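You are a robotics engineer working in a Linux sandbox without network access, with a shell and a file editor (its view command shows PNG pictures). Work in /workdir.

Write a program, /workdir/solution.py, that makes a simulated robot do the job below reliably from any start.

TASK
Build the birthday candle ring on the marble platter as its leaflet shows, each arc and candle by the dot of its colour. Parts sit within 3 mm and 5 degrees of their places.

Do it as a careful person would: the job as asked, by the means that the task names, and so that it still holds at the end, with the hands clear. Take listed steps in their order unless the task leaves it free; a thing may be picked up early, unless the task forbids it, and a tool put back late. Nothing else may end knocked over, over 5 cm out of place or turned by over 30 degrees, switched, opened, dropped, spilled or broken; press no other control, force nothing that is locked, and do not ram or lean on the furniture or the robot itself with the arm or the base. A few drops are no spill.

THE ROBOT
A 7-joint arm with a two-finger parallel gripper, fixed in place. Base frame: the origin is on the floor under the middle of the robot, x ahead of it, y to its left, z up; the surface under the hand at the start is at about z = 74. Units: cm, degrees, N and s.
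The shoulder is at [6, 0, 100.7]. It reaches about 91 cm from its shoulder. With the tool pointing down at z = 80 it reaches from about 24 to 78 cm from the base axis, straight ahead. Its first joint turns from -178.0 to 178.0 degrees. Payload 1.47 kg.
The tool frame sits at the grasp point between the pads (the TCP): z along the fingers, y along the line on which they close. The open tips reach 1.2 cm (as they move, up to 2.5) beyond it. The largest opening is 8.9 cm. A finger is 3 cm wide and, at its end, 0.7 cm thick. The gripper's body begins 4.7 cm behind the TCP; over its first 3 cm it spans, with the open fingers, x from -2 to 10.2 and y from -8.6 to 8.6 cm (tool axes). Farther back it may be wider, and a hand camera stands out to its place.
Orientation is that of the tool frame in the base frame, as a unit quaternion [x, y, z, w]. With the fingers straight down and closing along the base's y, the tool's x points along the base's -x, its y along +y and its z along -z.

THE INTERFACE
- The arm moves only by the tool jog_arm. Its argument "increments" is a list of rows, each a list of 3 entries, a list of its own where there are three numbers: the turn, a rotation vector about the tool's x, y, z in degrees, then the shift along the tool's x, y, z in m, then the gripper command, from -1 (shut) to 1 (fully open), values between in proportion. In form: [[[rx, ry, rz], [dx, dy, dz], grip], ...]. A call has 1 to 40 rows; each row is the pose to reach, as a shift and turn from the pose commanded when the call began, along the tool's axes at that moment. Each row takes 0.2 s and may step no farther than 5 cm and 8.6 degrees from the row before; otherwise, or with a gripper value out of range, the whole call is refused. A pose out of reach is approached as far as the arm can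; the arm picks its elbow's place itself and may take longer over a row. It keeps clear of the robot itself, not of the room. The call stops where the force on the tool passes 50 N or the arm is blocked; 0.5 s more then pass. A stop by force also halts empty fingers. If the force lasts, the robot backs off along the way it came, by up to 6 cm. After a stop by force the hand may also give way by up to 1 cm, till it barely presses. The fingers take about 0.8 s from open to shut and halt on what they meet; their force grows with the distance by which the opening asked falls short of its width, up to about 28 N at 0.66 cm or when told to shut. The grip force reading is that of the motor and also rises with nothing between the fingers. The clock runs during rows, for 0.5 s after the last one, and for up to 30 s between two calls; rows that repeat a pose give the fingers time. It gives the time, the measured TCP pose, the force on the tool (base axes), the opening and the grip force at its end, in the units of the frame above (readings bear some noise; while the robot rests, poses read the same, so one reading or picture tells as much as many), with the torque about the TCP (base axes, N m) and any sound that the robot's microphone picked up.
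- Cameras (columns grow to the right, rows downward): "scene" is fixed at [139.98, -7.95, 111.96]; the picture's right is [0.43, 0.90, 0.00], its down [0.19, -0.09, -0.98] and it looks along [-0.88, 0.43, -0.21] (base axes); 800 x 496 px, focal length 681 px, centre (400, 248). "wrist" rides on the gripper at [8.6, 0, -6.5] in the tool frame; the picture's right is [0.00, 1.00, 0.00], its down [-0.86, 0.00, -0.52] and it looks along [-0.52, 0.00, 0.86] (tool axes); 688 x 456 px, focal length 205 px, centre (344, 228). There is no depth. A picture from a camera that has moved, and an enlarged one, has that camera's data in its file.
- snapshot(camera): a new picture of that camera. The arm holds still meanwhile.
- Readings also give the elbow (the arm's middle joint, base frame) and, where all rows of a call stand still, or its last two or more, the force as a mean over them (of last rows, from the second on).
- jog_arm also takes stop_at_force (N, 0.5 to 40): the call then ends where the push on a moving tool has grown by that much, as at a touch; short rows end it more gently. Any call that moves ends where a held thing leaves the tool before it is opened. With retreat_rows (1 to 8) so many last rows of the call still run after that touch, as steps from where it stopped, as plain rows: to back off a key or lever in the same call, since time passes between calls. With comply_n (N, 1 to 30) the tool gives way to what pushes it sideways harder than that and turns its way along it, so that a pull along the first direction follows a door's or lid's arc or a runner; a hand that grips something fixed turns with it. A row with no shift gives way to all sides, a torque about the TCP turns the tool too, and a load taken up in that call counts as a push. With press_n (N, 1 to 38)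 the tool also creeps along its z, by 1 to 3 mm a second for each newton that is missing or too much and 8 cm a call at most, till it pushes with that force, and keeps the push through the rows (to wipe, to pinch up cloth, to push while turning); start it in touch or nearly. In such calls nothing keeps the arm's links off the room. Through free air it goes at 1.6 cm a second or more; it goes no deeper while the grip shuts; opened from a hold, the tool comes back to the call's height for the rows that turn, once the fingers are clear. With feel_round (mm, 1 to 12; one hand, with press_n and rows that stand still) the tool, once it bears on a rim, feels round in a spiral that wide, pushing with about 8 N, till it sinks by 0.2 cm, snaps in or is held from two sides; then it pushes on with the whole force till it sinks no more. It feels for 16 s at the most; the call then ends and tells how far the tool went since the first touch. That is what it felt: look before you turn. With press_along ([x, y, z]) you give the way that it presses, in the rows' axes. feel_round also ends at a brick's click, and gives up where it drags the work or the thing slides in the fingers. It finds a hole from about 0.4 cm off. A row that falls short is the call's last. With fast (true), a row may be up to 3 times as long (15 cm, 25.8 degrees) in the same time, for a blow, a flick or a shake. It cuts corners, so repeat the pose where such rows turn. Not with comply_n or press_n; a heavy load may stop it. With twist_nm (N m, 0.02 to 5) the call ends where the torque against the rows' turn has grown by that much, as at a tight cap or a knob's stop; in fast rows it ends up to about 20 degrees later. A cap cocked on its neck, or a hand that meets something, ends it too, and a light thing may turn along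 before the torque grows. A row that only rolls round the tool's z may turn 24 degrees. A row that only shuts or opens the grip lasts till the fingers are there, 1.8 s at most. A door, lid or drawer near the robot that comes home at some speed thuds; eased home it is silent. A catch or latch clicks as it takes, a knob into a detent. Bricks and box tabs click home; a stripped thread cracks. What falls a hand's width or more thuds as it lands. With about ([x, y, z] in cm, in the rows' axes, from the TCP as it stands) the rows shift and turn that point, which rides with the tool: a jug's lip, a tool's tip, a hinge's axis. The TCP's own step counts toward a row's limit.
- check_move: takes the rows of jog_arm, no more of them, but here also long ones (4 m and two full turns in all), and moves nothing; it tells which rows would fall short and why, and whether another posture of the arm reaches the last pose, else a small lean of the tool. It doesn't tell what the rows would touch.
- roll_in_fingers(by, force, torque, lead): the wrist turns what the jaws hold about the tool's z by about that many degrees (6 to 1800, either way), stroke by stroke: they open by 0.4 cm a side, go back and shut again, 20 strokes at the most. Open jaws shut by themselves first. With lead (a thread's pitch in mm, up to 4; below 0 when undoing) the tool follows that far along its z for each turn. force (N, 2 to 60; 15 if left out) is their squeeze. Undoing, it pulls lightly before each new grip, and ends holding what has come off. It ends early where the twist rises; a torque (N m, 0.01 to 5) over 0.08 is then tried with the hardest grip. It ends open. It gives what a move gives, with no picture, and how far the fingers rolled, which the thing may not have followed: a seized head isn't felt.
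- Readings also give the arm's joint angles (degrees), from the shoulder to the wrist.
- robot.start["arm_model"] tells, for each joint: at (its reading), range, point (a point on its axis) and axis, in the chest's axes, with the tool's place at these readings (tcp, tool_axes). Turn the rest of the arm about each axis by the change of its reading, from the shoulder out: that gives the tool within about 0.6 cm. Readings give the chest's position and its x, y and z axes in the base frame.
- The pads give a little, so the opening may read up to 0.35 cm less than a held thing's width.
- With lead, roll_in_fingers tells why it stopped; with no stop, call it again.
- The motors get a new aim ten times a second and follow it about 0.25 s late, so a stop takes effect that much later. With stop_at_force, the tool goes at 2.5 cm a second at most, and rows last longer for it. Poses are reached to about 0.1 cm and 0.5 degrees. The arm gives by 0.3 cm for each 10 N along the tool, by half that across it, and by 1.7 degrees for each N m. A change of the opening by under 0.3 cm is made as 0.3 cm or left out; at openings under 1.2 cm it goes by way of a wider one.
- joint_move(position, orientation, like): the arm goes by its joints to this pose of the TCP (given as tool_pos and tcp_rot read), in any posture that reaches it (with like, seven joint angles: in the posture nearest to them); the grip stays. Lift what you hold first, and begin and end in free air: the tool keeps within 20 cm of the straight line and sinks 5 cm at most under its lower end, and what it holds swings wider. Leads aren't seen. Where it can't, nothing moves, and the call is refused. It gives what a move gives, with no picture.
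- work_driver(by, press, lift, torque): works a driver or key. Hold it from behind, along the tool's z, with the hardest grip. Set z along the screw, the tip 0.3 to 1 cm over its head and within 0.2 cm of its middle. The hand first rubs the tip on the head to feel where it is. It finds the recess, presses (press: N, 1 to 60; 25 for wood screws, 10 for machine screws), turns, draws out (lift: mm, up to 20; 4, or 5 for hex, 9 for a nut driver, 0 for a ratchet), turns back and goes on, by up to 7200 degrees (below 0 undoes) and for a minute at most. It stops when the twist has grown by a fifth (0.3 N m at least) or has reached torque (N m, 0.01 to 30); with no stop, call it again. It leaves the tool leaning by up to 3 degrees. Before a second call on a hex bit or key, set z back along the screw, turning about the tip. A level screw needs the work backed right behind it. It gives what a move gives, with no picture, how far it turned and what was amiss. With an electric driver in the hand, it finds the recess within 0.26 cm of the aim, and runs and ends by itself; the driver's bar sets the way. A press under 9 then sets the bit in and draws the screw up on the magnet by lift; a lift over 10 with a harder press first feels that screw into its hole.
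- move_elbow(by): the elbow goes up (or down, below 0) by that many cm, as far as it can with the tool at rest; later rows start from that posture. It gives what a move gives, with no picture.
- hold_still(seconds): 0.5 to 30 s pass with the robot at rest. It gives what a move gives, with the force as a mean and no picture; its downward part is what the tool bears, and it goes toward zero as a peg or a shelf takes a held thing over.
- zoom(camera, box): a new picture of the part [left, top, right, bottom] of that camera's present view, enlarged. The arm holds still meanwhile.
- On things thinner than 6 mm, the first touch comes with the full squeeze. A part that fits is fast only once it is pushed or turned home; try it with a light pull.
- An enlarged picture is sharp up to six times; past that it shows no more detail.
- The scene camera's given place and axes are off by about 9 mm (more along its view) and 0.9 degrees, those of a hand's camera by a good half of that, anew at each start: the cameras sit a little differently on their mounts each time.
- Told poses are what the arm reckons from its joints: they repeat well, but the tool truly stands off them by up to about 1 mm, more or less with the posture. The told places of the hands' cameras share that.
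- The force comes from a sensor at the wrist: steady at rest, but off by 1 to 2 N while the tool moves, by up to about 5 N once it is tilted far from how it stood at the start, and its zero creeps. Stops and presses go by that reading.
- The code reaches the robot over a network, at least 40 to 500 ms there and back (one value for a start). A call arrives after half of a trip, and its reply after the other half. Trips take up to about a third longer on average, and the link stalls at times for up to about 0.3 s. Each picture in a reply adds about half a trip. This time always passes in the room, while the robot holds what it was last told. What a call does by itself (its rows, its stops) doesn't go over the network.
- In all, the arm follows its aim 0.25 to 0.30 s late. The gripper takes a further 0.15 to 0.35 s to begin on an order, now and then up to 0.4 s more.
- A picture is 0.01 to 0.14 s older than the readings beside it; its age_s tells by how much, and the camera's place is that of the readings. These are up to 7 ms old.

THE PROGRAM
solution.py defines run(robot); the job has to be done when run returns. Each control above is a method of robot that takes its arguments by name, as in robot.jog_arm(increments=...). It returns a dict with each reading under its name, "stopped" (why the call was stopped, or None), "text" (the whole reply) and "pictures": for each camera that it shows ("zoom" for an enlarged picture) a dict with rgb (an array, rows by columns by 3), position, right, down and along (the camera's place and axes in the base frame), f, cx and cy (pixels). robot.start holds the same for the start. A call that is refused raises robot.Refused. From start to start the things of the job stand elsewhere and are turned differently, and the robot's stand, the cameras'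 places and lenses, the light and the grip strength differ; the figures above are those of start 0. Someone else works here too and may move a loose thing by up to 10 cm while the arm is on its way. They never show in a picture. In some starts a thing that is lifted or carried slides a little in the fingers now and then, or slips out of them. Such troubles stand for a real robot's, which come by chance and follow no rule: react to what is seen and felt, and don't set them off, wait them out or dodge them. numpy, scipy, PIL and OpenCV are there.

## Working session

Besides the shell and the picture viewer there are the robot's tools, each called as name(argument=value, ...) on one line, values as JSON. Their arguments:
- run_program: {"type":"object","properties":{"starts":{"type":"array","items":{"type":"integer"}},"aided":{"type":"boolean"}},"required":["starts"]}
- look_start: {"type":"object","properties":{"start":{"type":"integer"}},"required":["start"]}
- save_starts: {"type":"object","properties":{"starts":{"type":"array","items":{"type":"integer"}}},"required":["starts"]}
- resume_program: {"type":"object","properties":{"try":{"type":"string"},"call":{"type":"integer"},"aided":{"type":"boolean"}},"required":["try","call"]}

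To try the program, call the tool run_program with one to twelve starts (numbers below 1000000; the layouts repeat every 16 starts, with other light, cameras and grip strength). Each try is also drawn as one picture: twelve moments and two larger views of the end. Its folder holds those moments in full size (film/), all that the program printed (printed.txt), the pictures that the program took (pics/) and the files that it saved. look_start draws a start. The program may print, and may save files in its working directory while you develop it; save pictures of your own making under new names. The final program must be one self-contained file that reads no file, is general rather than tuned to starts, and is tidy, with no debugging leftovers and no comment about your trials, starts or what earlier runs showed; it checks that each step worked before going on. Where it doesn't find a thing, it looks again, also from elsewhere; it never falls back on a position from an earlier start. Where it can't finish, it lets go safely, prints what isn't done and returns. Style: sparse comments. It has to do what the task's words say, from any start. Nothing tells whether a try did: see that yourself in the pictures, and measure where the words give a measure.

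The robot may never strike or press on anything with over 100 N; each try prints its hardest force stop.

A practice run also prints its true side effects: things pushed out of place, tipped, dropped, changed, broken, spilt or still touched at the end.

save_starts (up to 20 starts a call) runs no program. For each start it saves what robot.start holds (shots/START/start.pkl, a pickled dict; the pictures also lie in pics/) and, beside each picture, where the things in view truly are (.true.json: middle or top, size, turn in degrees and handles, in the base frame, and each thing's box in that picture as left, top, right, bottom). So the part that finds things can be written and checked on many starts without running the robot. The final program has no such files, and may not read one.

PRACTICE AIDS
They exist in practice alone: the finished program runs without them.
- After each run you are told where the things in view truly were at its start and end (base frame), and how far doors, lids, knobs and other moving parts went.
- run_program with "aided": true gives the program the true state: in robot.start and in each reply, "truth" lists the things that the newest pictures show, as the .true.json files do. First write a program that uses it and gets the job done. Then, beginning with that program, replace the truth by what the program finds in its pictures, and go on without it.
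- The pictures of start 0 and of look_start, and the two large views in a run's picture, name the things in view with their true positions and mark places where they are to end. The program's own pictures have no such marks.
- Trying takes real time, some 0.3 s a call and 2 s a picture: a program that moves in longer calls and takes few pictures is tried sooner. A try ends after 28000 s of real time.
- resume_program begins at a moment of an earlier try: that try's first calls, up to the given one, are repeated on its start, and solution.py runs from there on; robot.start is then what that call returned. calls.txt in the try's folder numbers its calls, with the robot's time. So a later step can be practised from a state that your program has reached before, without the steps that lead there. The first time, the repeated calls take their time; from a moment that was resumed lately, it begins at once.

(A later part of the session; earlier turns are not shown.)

run_program(starts=[2,3,5,12,13,15])

```text
start 2: the program ran to its end; ended at 438 s after 439 calls; force stops 0; side effects: none; picture: runs/008_start2/film.png
truly, at the start (base frame, cm): round marble platter middle [29.6, 50.2, 75.7], turned 2.0 degrees; red wooden arc middle [4.1, 48.1, 75.0], turned 53.0 degrees; brass candle cup middle [48.9, 27.8, 75.4], turned 78.0 degrees; red candle middle [50.3, 38.3, 80.0], turned 0.0 degrees; yellow wooden arc middle [6.2, 32.3, 75.0], turned 45.0 degrees; brass candle cup middle [36.3, 35.3, 75.4], turned -39.0 degrees; yellow candle middle [50.3, 47.5, 80.0], turned 0.0 degrees; green wooden arc middle [5.9, 55.7, 75.0], turned 45.0 degrees; brass candle cup middle [44.5, 57.3, 75.4], turned -47.0 degrees; green candle middle [50.3, 33.7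, 80.0], turned 0.0 degrees; blue wooden arc middle [6.5, 37.5, 75.0], turned 46.0 degrees; brass candle cup middle [37.9, 28.4, 75.4], turned -39.0 degrees; blue candle middle [50.3, 42.9, 80.0], turned 0.0 degrees; toadstool stem middle [52.6, 59.9, 76.9], turned 17.0 degrees; toadstool hat middle [23.2, 33.2, 75.2], turned -172.0 degrees
truly, at the end (base frame, cm): round marble platter middle [29.6, 50.2, 75.7], turned 2.0 degrees; red wooden arc middle [33.6, 55.3, 77.0], turned 2.0 degrees; brass candle cup middle [45.9, 27.0, 75.4], turned 78.0 degrees; red candle middle [50.3, 38.3, 80.0], turned 0.0 degrees; yellow wooden arc middle [24.5, 54.4, 77.0], turned 92.0 degrees; brass candle cup middle [36.3, 35.3, 75.4], turned -39.0 degrees; yellow candle middle [50.3, 47.5, 80.0], turned 0.0 degrees; green wooden arc middle [25.4, 45.2, 77.0], turned -178.0 degrees; brass candle cup middle [24.2, 44.6, 78.0], turned -67.0 degrees; green candle middle [50.3, 33.7, 80.0], turned 0.0 degrees; blue wooden arc middle [34.6, 46.1, 77.0], turned -88.0 degrees; brass candle cup middle [37.9, 28.4, 75.4], turned -39.0 degrees; blue candle middle [50.3, 42.9, 80.0], turned 0.0 degrees; toadstool stem middle [29.5, 50.2, 79.0], turned 8.0 degrees; toadstool hat middle [29.5, 50.2, 82.3], turned -168.0 degrees; candle rack middle [47.5, 43.0, 75.0], turned 0.0 degrees
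Not done: cup by the yellow dot (the part is not where it was seen).
Not done: cup by the red dot (the platter's dots were not seen often enough).
Not done: cup by the blue dot (the platter's dots were not seen often enough).
Not done: candle by the yellow dot (the platter's dots were not seen often enough).
Not done: candle by the red dot (the platter's dots were not seen often enough).
Not done: candle by the blue dot (the platter's dots were not seen often enough).
Not done: candle by the green dot (the platter's dots were not seen often enough).

start 3: the program ran to its end; ended at 657 s after 509 calls; force stops 0; side effects: none; picture: runs/008_start3/film.png
truly, at the start (base frame, cm): round marble platter middle [17.4, 49.2, 75.7], turned -1.0 degrees; red wooden arc middle [-7.2, 47.9, 75.0], turned 57.0 degrees; brass candle cup middle [23.9, 32.7, 75.4], turned -5.0 degrees; red candle middle [40.3, 38.3, 80.0], turned 0.0 degrees; yellow wooden arc middle [-3.2, 31.8, 75.0], turned 42.0 degrees; brass candle cup middle [45.0, 44.1, 75.4], turned -127.0 degrees; yellow candle middle [40.3, 47.5, 80.0], turned 0.0 degrees; green wooden arc middle [-5.6, 56.4, 75.0], turned 43.0 degrees; brass candle cup middle [44.9, 26.6, 75.4], turned 59.0 degrees; green candle middle [40.3, 33.7, 80.0], turned 0.0 degrees; blue wooden arc middle [-7.1, 39.0, 75.0], turned 43.0 degrees; brass candle cup middle [32.8, 60.2, 75.4], turned -31.0 degrees; blue candle middle [40.3, 42.9, 80.0], turned 0.0 degrees; toadstool stem middle [35.0, 26.4, 76.9], turned -118.0 degrees; toadstool hat middle [9.8, 32.3, 75.2], turned 66.0 degrees; candle rack middle [37.5, 43.0, 75.0], turned 0.0 degrees
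truly, at the end (base frame, cm): round marble platter middle [17.4, 49.2, 75.7], turned -1.0 degrees; red wooden arc middle [21.8, 54.1, 77.0], turned -1.0 degrees; brass candle cup middle [22.8, 43.8, 78.0], turned 8.0 degrees; red candle middle [22.9, 54.7, 82.5], turned 23.0 degrees; yellow wooden arc middle [12.6, 53.6, 77.0], turned 89.0 degrees; brass candle cup middle [22.9, 54.7, 78.0], turned 133.0 degrees; yellow candle middle [12.0, 54.9, 82.5], turned 32.0 degrees; green wooden arc middle [13.1, 44.4, 77.0], turned 178.0 degrees; green candle middle [11.9, 43.9, 82.5], turned 20.0 degrees; blue wooden arc middle [22.3, 44.9, 77.0], turned -91.0 degrees; brass candle cup middle [11.9, 44.0, 78.0], turned -25.0 degrees; blue candle middle [22.8, 43.8, 82.5], turned 23.0 degrees; toadstool stem middle [17.4, 49.3, 79.0], turned -133.0 degrees; toadstool hat middle [17.4, 49.4, 82.3], turned 44.0 degrees; candle rack middle [37.5, 43.0, 75.0], turned 0.0 degrees; candle ring leaflet middle [12.7, 79.0, 87.3], turned 9.0 degrees

start 5: the program ran to its end; ended at 621 s after 517 calls; force stops 0; side effects: none; picture: runs/008_start5/film.png
truly, at the start (base frame, cm): round marble platter middle [27.5, 54.1, 75.7], turned -9.0 degrees; red wooden arc middle [5.9, 52.9, 75.0], turned 45.0 degrees; brass candle cup middle [42.1, 31.7, 75.4], turned -156.0 degrees; red candle middle [50.3, 43.3, 80.0], turned 0.0 degrees; yellow wooden arc middle [5.9, 37.1, 75.0], turned 46.0 degrees; brass candle cup middle [52.8, 32.7, 75.3], turned -175.0 degrees; yellow candle middle [50.3, 52.5, 80.0], turned 0.0 degrees; green wooden arc middle [5.9, 62.6, 75.0], turned 40.0 degrees; brass candle cup middle [44.7, 47.9, 76.0], turned 0.0 degrees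; green candle middle [50.3, 38.7, 80.0], turned 0.0 degrees; blue wooden arc middle [3.6, 44.5, 75.0], turned 37.0 degrees; brass candle cup middle [54.5, 47.3, 75.4], turned -109.0 degrees; blue candle middle [50.3, 47.9, 80.0], turned 0.0 degrees; toadstool stem middle [48.6, 67.3, 76.9], turned -121.0 degrees; toadstool hat middle [32.4, 36.5, 75.2], turned 51.0 degrees
truly, at the end (base frame, cm): round marble platter middle [27.5, 54.1, 75.7], turned -9.0 degrees; red wooden arc middle [32.4, 58.2, 77.0], turned -9.0 degrees; brass candle cup middle [21.2, 49.6, 78.0], turned -143.0 degrees; red candle middle [33.7, 58.6, 82.5], turned 14.0 degrees; yellow wooden arc middle [23.2, 59.0, 77.0], turned 80.0 degrees; brass candle cup middle [32.0, 47.9, 78.0], turned 115.0 degrees; yellow candle middle [22.9, 60.3, 82.5], turned 27.0 degrees; green wooden arc middle [22.5, 49.9, 77.0], turned 171.0 degrees; brass candle cup middle [22.9, 60.3, 78.0], turned 72.0 degrees; green candle middle [21.2, 49.6, 82.5], turned 21.0 degrees; blue wooden arc middle [31.6, 49.1, 77.0], turned -99.0 degrees; brass candle cup middle [33.7, 58.5, 78.0], turned -35.0 degrees; blue candle middle [32.0, 47.9, 82.5], turned 11.0 degrees; toadstool stem middle [27.5, 54.1, 79.0], turned -107.0 degrees; toadstool hat middle [27.5, 54.1, 82.3], turned 73.0 degrees; candle rack middle [47.5, 48.0, 75.0], turned 0.0 degrees

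start 12: the program ran to its end; ended at 472 s after 405 calls; force stops 0; side effects: none; picture: runs/008_start12/film.png
truly, at the start (base frame, cm): round marble platter middle [28.2, 45.5, 75.7], turned 0.0 degrees; red wooden arc middle [6.0, 47.9, 75.0], turned 42.0 degrees; brass candle cup middle [46.6, 70.1, 75.4], turned -134.0 degrees; red candle middle [50.3, 38.3, 80.0], turned 0.0 degrees; yellow wooden arc middle [6.2, 32.3, 75.0], turned 45.0 degrees; brass candle cup middle [55.5, 38.6, 75.4], turned -142.0 degrees; yellow candle middle [50.3, 47.5, 80.0], turned 0.0 degrees; green wooden arc middle [3.0, 55.9, 75.0], turned 39.0 degrees; brass candle cup middle [35.9, 61.9, 75.4], turned 160.0 degrees; green candle middle [50.3, 33.7, 80.0], turned 0.0 degrees; blue wooden arc middle [2.8, 39.1, 75.0], turned 30.0 degrees; brass candle cup middle [54.4, 50.5, 75.4], turned -113.0 degrees; blue candle middle [50.3, 42.9, 80.0], turned 0.0 degrees; toadstool stem middle [36.2, 29.0, 76.9], turned -57.0 degrees; toadstool hat middle [28.1, 30.1, 75.2], turned 102.0 degrees; candle rack middle [47.5, 43.0, 75.0], turned 0.0 degrees
truly, at the end (base frame, cm): round marble platter middle [28.2, 45.5, 75.7], turned 0.0 degrees; red wooden arc middle [32.4, 50.4, 77.0], turned 0.0 degrees; brass candle cup middle [22.8, 40.1, 78.0], turned -158.0 degrees; red candle middle [50.3, 38.3, 80.0], turned 0.0 degrees; yellow wooden arc middle [23.3, 49.8, 77.0], turned 90.0 degrees; brass candle cup middle [55.5, 38.6, 75.4], turned -142.0 degrees; yellow candle middle [50.3, 47.5, 80.0], turned 0.0 degrees; green wooden arc middle [24.0, 40.6, 77.0], turned 180.0 degrees; brass candle cup middle [35.9, 61.9, 75.4], turned 160.0 degrees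; green candle middle [50.3, 33.7, 80.0], turned 0.0 degrees; blue wooden arc middle [33.1, 41.2, 77.0], turned -90.0 degrees; brass candle cup middle [54.4, 50.5, 75.4], turned -113.0 degrees; blue candle middle [50.3, 42.9, 80.0], turned 0.0 degrees; toadstool stem middle [28.2, 45.6, 79.0], turned -29.0 degrees; toadstool hat middle [28.2, 45.6, 82.3], turned 100.0 degrees; candle rack middle [47.5, 43.0, 75.0], turned 0.0 degrees
Not done: cup by the yellow dot (the part is not where it was seen).
Not done: cup by the red dot (the platter's dots were not seen often enough).
Not done: cup by the blue dot (the platter's dots were not seen often enough).
Not done: candle by the yellow dot (the platter's dots were not seen often enough).
Not done: candle by the red dot (the platter's dots were not seen often enough).
Not done: candle by the blue dot (the platter's dots were not seen often enough).
Not done: candle by the green dot (the platter's dots were not seen often enough).

start 13: the program ran to its end; ended at 953 s after 669 calls; force stops 0; side effects: none; picture: runs/008_start13/film.png
truly, at the start (base frame, cm): round marble platter middle [44.2, -23.7, 75.7], turned -86.0 degrees; red wooden arc middle [43.3, -2.6, 75.0], turned -51.0 degrees; brass candle cup middle [26.6, -50.6, 75.4], turned 84.0 degrees; red candle middle [39.3, -46.5, 80.0], turned -87.0 degrees; yellow wooden arc middle [27.3, -1.2, 75.0], turned -45.0 degrees; brass candle cup middle [21.7, -34.4, 75.4], turned -169.0 degrees; yellow candle middle [48.5, -46.1, 80.0], turned -87.0 degrees; green wooden arc middle [54.7, 2.5, 75.0], turned -20.0 degrees; brass candle cup middle [28.6, -32.1, 75.4], turned -111.0 degrees; green candle middle [34.7, -46.8,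 80.0], turned -87.0 degrees; blue wooden arc middle [34.2, -2.9, 75.0], turned -55.0 degrees; brass candle cup middle [28.8, -24.6, 75.4], turned 167.0 degrees; blue candle middle [43.9, -46.3, 80.0], turned -87.0 degrees; toadstool stem middle [59.6, -41.1, 75.6], turned -70.0 degrees; toadstool hat middle [24.7, -17.0, 75.2], turned 128.0 degrees; candle ring leaflet middle [71.5, -27.3, 87.3], turned -91.0 degrees
truly, at the end (base frame, cm): round marble platter middle [44.1, -23.7, 75.7], turned -86.0 degrees; red wooden arc middle [49.3, -27.6, 77.0], turned -86.0 degrees; brass candle cup middle [39.1, -29.5, 78.0], turned 54.0 degrees; red candle middle [49.8, -28.8, 82.5], turned -89.0 degrees; yellow wooden arc middle [48.1, -18.5, 77.0], turned 4.0 degrees; brass candle cup middle [49.8, -28.8, 78.0], turned -136.0 degrees; yellow candle middle [49.2, -18.0, 82.5], turned -79.0 degrees; green wooden arc middle [38.9, -19.8, 77.0], turned 94.0 degrees; brass candle cup middle [38.3, -18.7, 78.0], turned -84.0 degrees; green candle middle [38.3, -18.7, 82.5], turned -76.0 degrees; blue wooden arc middle [40.2, -28.9, 77.0], turned -176.0 degrees; brass candle cup middle [49.2, -18.0, 78.0], turned -168.0 degrees; blue candle middle [39.1, -29.5, 82.5], turned -82.0 degrees; toadstool stem middle [59.6, -41.1, 75.6], turned -70.0 degrees; toadstool hat middle [24.7, -17.0, 75.2], turned 128.0 degrees; candle rack middle [43.9, -43.5, 75.0], turned -87.0 degrees
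Not done: toadstool stem (the part cannot be gripped where it is).
Not done: toadstool hat (it has no seat yet).

start 15: the program ran to its end; ended at 704 s after 637 calls; force stops 0; side effects: none; picture: runs/008_start15/film.png
truly, at the start (base frame, cm): round marble platter middle [37.5, 47.5, 75.7], turned 0.0 degrees; red wooden arc middle [13.8, 48.5, 75.0], turned 60.0 degrees; brass candle cup middle [65.5, 28.6, 75.4], turned 25.0 degrees; red candle middle [60.3, 38.3, 80.0], turned 0.0 degrees; yellow wooden arc middle [14.9, 32.1, 75.0], turned 44.0 degrees; brass candle cup middle [49.8, 56.7, 75.3], turned 42.0 degrees; yellow candle middle [60.3, 47.5, 80.0], turned 0.0 degrees; green wooden arc middle [15.9, 56.7, 75.0], turned 54.0 degrees; brass candle cup middle [40.8, 28.9, 75.4], turned -109.0 degrees; green candle middle [60.3, 33.7, 80.0], turned 0.0 degrees; blue wooden arc middle [13.8, 37.8, 75.0], turned 45.0 degrees; brass candle cup middle [59.1, 62.9, 75.4], turned -32.0 degrees; blue candle middle [60.3, 42.9, 80.0], turned 0.0 degrees; toadstool stem middle [66.4, 43.7, 76.9], turned -1.0 degrees; toadstool hat middle [29.1, 32.4, 75.2], turned 4.0 degrees
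truly, at the end (base frame, cm): round marble platter middle [37.5, 47.5, 75.7], turned 0.0 degrees; red wooden arc middle [41.8, 52.4, 77.0], turned 0.0 degrees; brass candle cup middle [43.1, 53.0, 78.0], turned -14.0 degrees; red candle middle [43.1, 53.0, 82.5], turned 5.0 degrees; yellow wooden arc middle [32.7, 51.8, 77.0], turned 90.0 degrees; brass candle cup middle [32.2, 42.2, 78.0], turned -65.0 degrees; yellow candle middle [32.2, 53.1, 82.5], turned -11.0 degrees; green wooden arc middle [33.3, 42.7, 77.0], turned 179.0 degrees; brass candle cup middle [32.2, 53.0, 78.0], turned -96.0 degrees; green candle middle [32.2, 42.2, 82.5], turned 6.0 degrees; blue wooden arc middle [42.5, 43.3, 77.0], turned -90.0 degrees; brass candle cup middle [43.1, 42.1, 78.0], turned -32.0 degrees; blue candle middle [43.1, 42.1, 82.5], turned 10.0 degrees; toadstool stem middle [37.5, 47.5, 79.0], turned 14.0 degrees; toadstool hat middle [37.6, 47.6, 82.3], turned 13.0 degrees; candle rack middle [57.5, 43.0, 75.0], turned 0.0 degrees
```

```bash
cd /workdir && ls && wc -l src/*.py && cat build.sh && cat src/a_base.py src/b_arm.py src/c_shapes.py
```

```text
build.sh
dev
mont.py
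pics
runs
shots
solution.py
src
start0
v
  134 src/a_base.py
   68 src/b_arm.py
  161 src/c_shapes.py
  306 src/d_vision.py
  226 src/e_search.py
  179 src/f_plan.py
  423 src/g_job.py
 1497 total
#!/bin/sh
# ./build.sh: with logging; ./build.sh final: without
cd /workdir; cat src/*.py dev/z_dev.py > dev/sol.py
if [ "$1" = final ]; then cat src/*.py | grep -vE '^\s*(log|keep)\(' > solution.py; else cp dev/sol.py solution.py; fi
"""Builds the birthday candle ring. Lengths are in cm, angles in degrees, poses are 4x4 matrices."""
import collections
import functools
import itertools

import cv2
import numpy as np
from scipy import ndimage
from scipy.optimize import least_squares
from scipy.spatial.transform import Rotation

X, Y, Z = np.eye(3)
NOMINAL_TABLE = 74.0
SHOULDER = np.array([6.0, 0.0, 100.7])
FULL_GAP = 8.9
COLOURS = ("yellow", "red", "blue", "green")


class Trouble(Exception):
    """A step that did not work."""


# ---------------------------------------------------------------- geometry

def frame(position=(0, 0, 0), rotation=None):
    pose = np.eye(4)
    pose[:3, 3] = position
    if rotation is not None:
        pose[:3, :3] = rotation
    return pose


def turn(vector):
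    return Rotation.from_rotvec(vector, degrees=True).as_matrix()


def turn_vector(pose):
    return Rotation.from_matrix(pose[:3, :3]).as_rotvec(degrees=True)


def inverse(pose):
    return frame(-pose[:3, :3].T @ pose[:3, 3], pose[:3, :3].T)


def apply(pose, points):
    return np.asarray(points) @ pose[:3, :3].T + pose[:3, 3]


def shifted(pose, shift):
    return frame(pose[:3, 3] + shift, pose[:3, :3])


def norm(vectors):
    return np.linalg.norm(vectors, axis=-1)


def unit(vectors):
    return vectors / np.maximum(norm(vectors), 1e-9)[..., None]


def polar(angle, radius=1.0, z=0.0):
    angle = np.radians(angle)
    return np.stack(np.broadcast_arrays(radius * np.cos(angle), radius * np.sin(angle), z), -1)


def bearing(vector):
    return np.degrees(np.arctan2(vector[1], vector[0]))


def wrap(angle):
    return (angle + 180) % 360 - 180


def angle_between(a, b):
    return np.degrees(np.arctan2(norm(np.cross(a, b)), np.dot(a, b)))


def swing(a, b):
    """The shortest turn, as a vector, that takes direction a to direction b."""
    axis = np.cross(a, b)
    return unit(axis if norm(axis) > 1e-9 else Y) * angle_between(a, b)


def lattice(*axes):
    return np.stack(np.meshgrid(*axes, indexing="ij"), -1).reshape(-1, len(axes))


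def spread(reach, step):
    count = int(round(reach / step))
    return np.arange(-count, count + 1) * step


def azimuth(point):
    return bearing(point - SHOULDER)


def pointing_down(heading, lean=0.0):
    """Tool axes with the camera's side towards the heading, leaned about the closing line."""
    return turn(Z * heading) @ np.diag([1.0, -1.0, -1.0]) @ turn(Y * lean)


def tilt_and_twist(pose):
    """Splits a tool pose into its tilt and the wrist's twist from facing away from the robot."""
    tilt = swing(-Z, pose[:3, 2])
    return tilt, wrap(bearing(turn(-tilt) @ pose[:3, 0]) - azimuth(pose[:3, 3]))


def blend(a, b, share):
    rotation = a[:3, :3] @ turn(share * turn_vector(inverse(a) @ b))
    return frame(a[:3, 3] + share * (b[:3, 3] - a[:3, 3]), rotation)


def straight(a, b, step):
    change = inverse(a) @ b
    count = int(max(norm(change[:3, 3]) / step, norm(turn_vector(change)) / 7.6)) + 1
    return [blend(a, b, (i + 1) / count) for i in range(count)]


def sweep(a, b, step=3.0):
    """Poses from a to b that twist the wrist the way round which its joint allows."""
    (tilt_a, twist_a), (tilt_b, twist_b) = tilt_and_twist(a), tilt_and_twist(b)
    start, end = twist_a + azimuth(a[:3, 3]), twist_b + azimuth(b[:3, 3])
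    shift = b[:3, 3] - a[:3, 3]
    count = int(max(norm(shift) / step, (abs(end - start) + norm(tilt_b - tilt_a)) / 7.5)) + 1
    return [frame(a[:3, 3] + s * shift,
                  turn(tilt_a + s * (tilt_b - tilt_a)) @ pointing_down(start + s * (end - start)))
            for s in np.arange(1, count + 1) / count]


def tip_reach(gap):
    """How far the fingertips stand beyond the TCP; they ride on links of 5.5 cm."""
    return np.sqrt(5.5 ** 2 - (gap / 2 - 0.894) ** 2) - 3.0


# ---------------------------------------------------------------- the arm

class Arm:
    """Moves the tool through poses given in the base frame."""

    def __init__(self, robot):
        self.robot = robot
        self.opening = FULL_GAP
        self._read(robot.start)
        self.aim = self.pose

    def _read(self, reply):
        self.reply = reply
        self.pose = frame(reply["tool_pos"], Rotation.from_quat(reply["tcp_rot"]).as_matrix())
        self.gap = reply["finger_gap"]
        self.force = np.array(reply.get("mean force", reply["contact_force"]))

    def _rows(self, poses):
        grip = float(np.clip(2 * self.opening / FULL_GAP - 1, -1, 1))
        steps = [inverse(self.aim) @ pose for pose in poses]
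        return [[turn_vector(s).tolist(), (s[:3, 3] / 100).tolist(), grip] for s in steps]

    def follow(self, poses, **options):
        """Goes through the poses and tells whether it got to the last one."""
        for first in range(0, len(poses), 40):
            batch = poses[first:first + 40]
            self._read(self.robot.jog_arm(increments=self._rows(batch), **options))
            miss = inverse(batch[-1]) @ self.pose
            if self.reply["stopped"] or norm(miss[:3, 3]) > 0.8 or norm(turn_vector(miss)) > 3:
                self.aim = self.pose
                return False
            # Rows count from the commanded pose, which is not told: readings in free air keep it true.
            moved_freely = norm(self.force) < 2 and norm(batch[-1][:3, 3] - self.aim[:3, 3]) > 1
            self.aim = blend(batch[-1], self.pose, 0.4 if moved_freely else 0.0)
        return True

    def line(self, pose, step=2.0, **options):
        return self.follow(straight(self.aim, pose, step), **options)

    def grip(self, opening):
        self.opening = opening
        self.follow([self.aim] * 3)

    def can_follow(self, poses):
        picks = np.unique(np.linspace(0, len(poses) - 1, 40).round().astype(int))
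        try:
            reply = self.robot.check_move(increments=self._rows([poses[i] for i in picks]))
        except self.robot.Refused:
            return False
        log("check", reply["text"][:300]) if "would fall short" in reply else None
        return not str(reply.get("would fall short", "")).startswith("row")

    def square_up(self):
        """Brings a drifted elbow back over the line from the shoulder to the hand."""
        joints = self.reply["joint angles"]
        if abs(joints[2]) < 25 and abs(joints[4]) < 45:
            return
        like = [azimuth(self.pose[:3, 3]), 0, 0, 110, 0, 70, -tilt_and_twist(self.pose)[1]]
        try:
            self._read(self.robot.joint_move(position=self.reply["tool_pos"], orientation=self.reply["tcp_rot"],
                                             like=[float(angle) for angle in like]))
        except self.robot.Refused:
            log("square refused", joints)
            return
        log("squared", joints, self.reply["joint angles"])
        self.aim = self.pose


# ---------------------------------------------------------------- shapes

def flat_distance(outline, holes=()):
    """Signed distance to a polygon with round holes, as a function of two coordinate arrays."""
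    outline = np.asarray(outline, float)
    low, high = outline.min(0) - 3, outline.max(0) + 3
    cell = (high - low).max() / 900
    inside = np.zeros(((high - low) / cell).astype(int)[::-1] + 2, np.uint8)
    cv2.fillPoly(inside, [np.round((outline - low) / cell).astype(np.int32)], 1)
    for centre, radius in holes:
        cv2.circle(inside, np.round((centre[:2] - low) / cell).astype(int).tolist(), round(radius / cell), 0, -1)
    table = cell * (cv2.distanceTransform(1 - inside, cv2.DIST_L2, 5) - cv2.distanceTransform(inside, cv2.DIST_L2, 5))

    def distance(a, b):
        near_a, near_b = np.clip(a, low[0], high[0]), np.clip(b, low[1], high[1])
        rows, columns = ((near_b - low[1]) / cell + 0.5).astype(int), ((near_a - low[0]) / cell + 0.5).astype(int)
        return table[rows, columns] + np.maximum(abs(a - near_a), abs(b - near_b))
    return distance


def loft_edges(rings, first_cap=-Z):
    """Edges of a stack of rings, as rows of: start, end, and the normals of the two faces that meet there."""
    rings = np.asarray(rings)
    onward = np.roll(rings, -1, 1)
    faces = unit(np.cross((onward - rings)[:-1] + (onward - rings)[1:], rings[1:] - rings[:-1]))
    cap = np.broadcast_to(first_cap, rings[:1].shape)
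    around = np.stack([rings, onward, np.concatenate([cap, faces]), np.concatenate([faces, -cap])], 2)
    upward = np.stack([rings[:-1], rings[1:], np.roll(faces, 1, 1), faces], 2)
    return np.concatenate([around.reshape(-1, 4, 3), upward.reshape(-1, 4, 3)])


def circles(profile, centre=(0, 0, 0)):
    return [polar(np.arange(0, 360, 7.5), radius, z) + centre for radius, z in profile]


class Shape:
    """A solid: points along its edges, for matching it to pictures, and its signed distance."""

    def __init__(self, edges, distance, bare=None):
        self.distance = distance
        lengths = norm(edges[:, 1] - edges[:, 0])
        counts = np.ceil(lengths / 0.25).astype(int)
        share = np.concatenate([(np.arange(n) + 0.5) / n for n in counts])[:, None]
        start, end, self.face_a, self.face_b = np.repeat(edges, counts, 0).transpose(1, 0, 2)
        self.points = start + share * (end - start)
        self.tangents = unit(end - start)
        self.lengths = np.repeat(lengths / counts, counts)
        self.sharp = (self.face_a * self.face_b).sum(1) < 0.78
        self.bare = bare(self.points) if bare else np.zeros(len(self.points), bool)
        self.middle = (self.points.min(0) + self.points.max(0)) / 2
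        self.radius = norm(self.points - self.middle).max()
        self.skin = self.points[np.unique(np.round(self.points / 0.45), axis=0, return_index=True)[1]]


def turned_shape(profile, bare=None):
    flat = flat_distance(profile + [(-radius, z) for radius, z in profile[::-1]])
    return Shape(loft_edges(circles(profile)), lambda p: flat(np.hypot(p[..., 0], p[..., 1]), p[..., 2]), bare)


def slab_shape(outline, height, chamfer, holes=()):
    outline = np.array([(point[0], point[1], 0) for point in outline], float)
    normals = np.cross(unit(np.roll(outline, -1, 0) - outline), Z)
    before = np.roll(normals, 1, 0)
    inset = outline - chamfer * (normals + before) / (1 + (normals * before).sum(1))[:, None]
    edges = [loft_edges([inset, outline + chamfer * Z, outline + (height - chamfer) * Z, inset + height * Z])]
    for centre, r in holes:
        bore = [(r + 0.12, height), (r, height - 0.12), (r, 0.12), (r + 0.12, 0)]
        edges.append(loft_edges(circles(bore, centre), Z))
    flat = flat_distance(outline[:, :2], holes)

    def distance(p):
        side, level = flat(p[..., 0], p[..., 1]), abs(p[..., 2] - height / 2) - height / 2
        return np.where((side > 0) & (level > 0), np.hypot(side, level), np.maximum(side, level))
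    return Shape(np.concatenate(edges), distance)


def board_shape(length, width, height):
    return slab_shape(np.array([(-1, -1), (1, -1), (1, 1), (-1, 1)]) * (length / 2, width / 2), height, 0.08)


RING_INNER, RING_MIDDLE, RING_OUTER = 5.6, 7.7, 9.8
MARBLE_TOP, HUB_TOP, DOT_CIRCLE, PIN_FROM_DOT = 2.0, 3.2, 4.2, 27.0
LEAFLET_LEAN, LEAFLET_WIDTH, LEAFLET_HEIGHT = 30.0, 42.0, 30.6

ARC = slab_shape(
    [*polar(np.linspace(0.15, 89.85, 25), RING_OUTER), (0.03, 8.2), (-1.3, 8.6), (-1.3, 6.8), (0.03, 7.2),
     *polar(np.linspace(89.7, 0.3, 19), RING_INNER), (7.14, 0.03), (6.73, 1.35), (8.67, 1.35), (8.26, 0.03)],
    2.0, 0.08, [(polar(45, RING_MIDDLE), 0.82), (polar(45 + PIN_FROM_DOT, RING_MIDDLE), 0.34)])
CUP = turned_shape([(0.7, 0), (0.8, 0.1), (0.79, 1.3), (1.15, 1.3), (1.6, 1.63), (1.56, 1.7), (1.1, 1.5),
                    (0.8, 1.5), (0.8, 2.7), (0.675, 2.7), (0.575, 2.57), (0.57, 0.4)])
STEM = turned_shape([(0.49, 0), (0.59, 0.1), (0.59, 1.1), (1.08, 1.1), (1.4, 1.82), (1.3, 3.0), (0.9, 5.0),
                     (0.4, 5.0), (0.4, 5.8), (0.31, 5.9)], bare=lambda p: np.hypot(p[:, 0], p[:, 1]) < 0.62)
HAT = turned_shape([(2.38, 0), (2.49, 0.3), (2.46, 1.1), (2.08, 1.75), (1.2, 2.25), (0.2, 2.4)])
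CANDLE = turned_shape([(0.44, 0), (0.53, 0.1), (0.535, 2.3), (0.6, 3.0), (0.57, 8.8), (0.19, 10.0)])
WICK = turned_shape([(0.1, 10.0), (0.1, 10.8)])
MARBLE = turned_shape([(10.8, 0), (10.8, 1.8), (10.55, MARBLE_TOP)])
HUB = turned_shape([(5.5, MARBLE_TOP), (5.5, 3.08), (5.38, HUB_TOP), (0.71, HUB_TOP), (0.61, 3.1), (0.61, 2.05)])
PIN = turned_shape([(0.3, 0), (0.3, 1.3), (0.2, 1.4)])
DOT = turned_shape([(0.85, 0), (0.85, 0.02)])
RACK = board_shape(10.4, 25.0, 2.0)
LEAFLET = board_shape(LEAFLET_HEIGHT, LEAFLET_WIDTH + 4, 2.0)

PAINTS = COLOURS + ("wood", "cream")
SHAPES = {"arc": ARC, "cup": CUP, "stem": STEM, "hat": HAT, "candle": CANDLE, "wick": WICK, "marble": MARBLE,
          "hub": HUB, "pin": PIN, "dot": DOT, "rack": RACK, "leaflet": LEAFLET}


class Thing:
    def __init__(self, kind, paint, pose):
        self.kind, self.paint, self.pose = kind, paint, pose
        self.shape = SHAPES[kind]

    def at(self, pose):
        return Thing(self.kind, self.paint, pose)

    @property
    def middle(self):
        return apply(self.pose, self.shape.middle)

    @property
    def skin(self):
        return apply(self.pose, self.shape.skin)

    @property
    def tilt(self):
        return angle_between(self.pose[:3, 2], Z)

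    def distance(self, points):
        return self.shape.distance(apply(inverse(self.pose), points))


def hand_boxes(gap):
    """The hand as boxes (low and high corner) in the tool frame; the first four are the fingers."""
    tip, y = tip_reach(gap), gap / 2
    one_side = [((-1.52, y, tip - 4.0), (1.52, y + 0.7, tip)),
                ((-1.0, y + 0.3, tip - 4.0), (1.0, y + 1.25, tip - 0.75)),
                ((-1.4, y + 0.3, tip - 5.1), (1.4, y + 2.1, tip - 3.7)),
                ((-1.4, 0.6 * y, -4.7), (1.4, y + 3.4, tip - 4.5)),
                ((-0.8, y + 2.0, tip - 9.5), (0.8, 0.8 * y + 5.2, tip - 5.4 - 0.2 * y))]
    boxes = [np.sort(np.array(box) * (1, side, 1), 0) for box in one_side for side in (1, -1)]
    return np.array(boxes + [((-2.5, -5.2, -8.0), (2.5, 5.2, -4.7)),
                             ((-3.7, -5.2, -15.5), (3.7, 5.2, -8.0)),
                             ((-5.9, -2.0, -12.2), (-3.7, 2.0, -8.0)),
                             ((3.7, -0.6, -12.8), (7.5, 0.6, -9.0)),
                             ((7.5, -1.4, -10.0), (11.0, 1.4, -6.4)),
                             ((-4.8, -4.8, -27.0), (4.8, 4.8, -15.5))])


@functools.lru_cache(maxsize=64)
def hand_skin(gap):
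    """Points on the hand, and the extra room that each of them is to be given."""
    points, extra = [], []
    for index, (low, high) in enumerate(hand_boxes(gap)):
        spacing, room = (0.4, 0.0) if index < 4 else (0.8, 0.35) if index < 11 else (1.4, 0.7)
        grid = lattice(*[np.linspace(a, b, int((b - a) / spacing) + 2) for a, b in zip(low, high)])
        grid = grid[(np.isclose(grid, low) | np.isclose(grid, high)).any(1)]
        points.append(grid)
        extra.append(np.full(len(grid), room))
    return np.concatenate(points), np.concatenate(extra)
```

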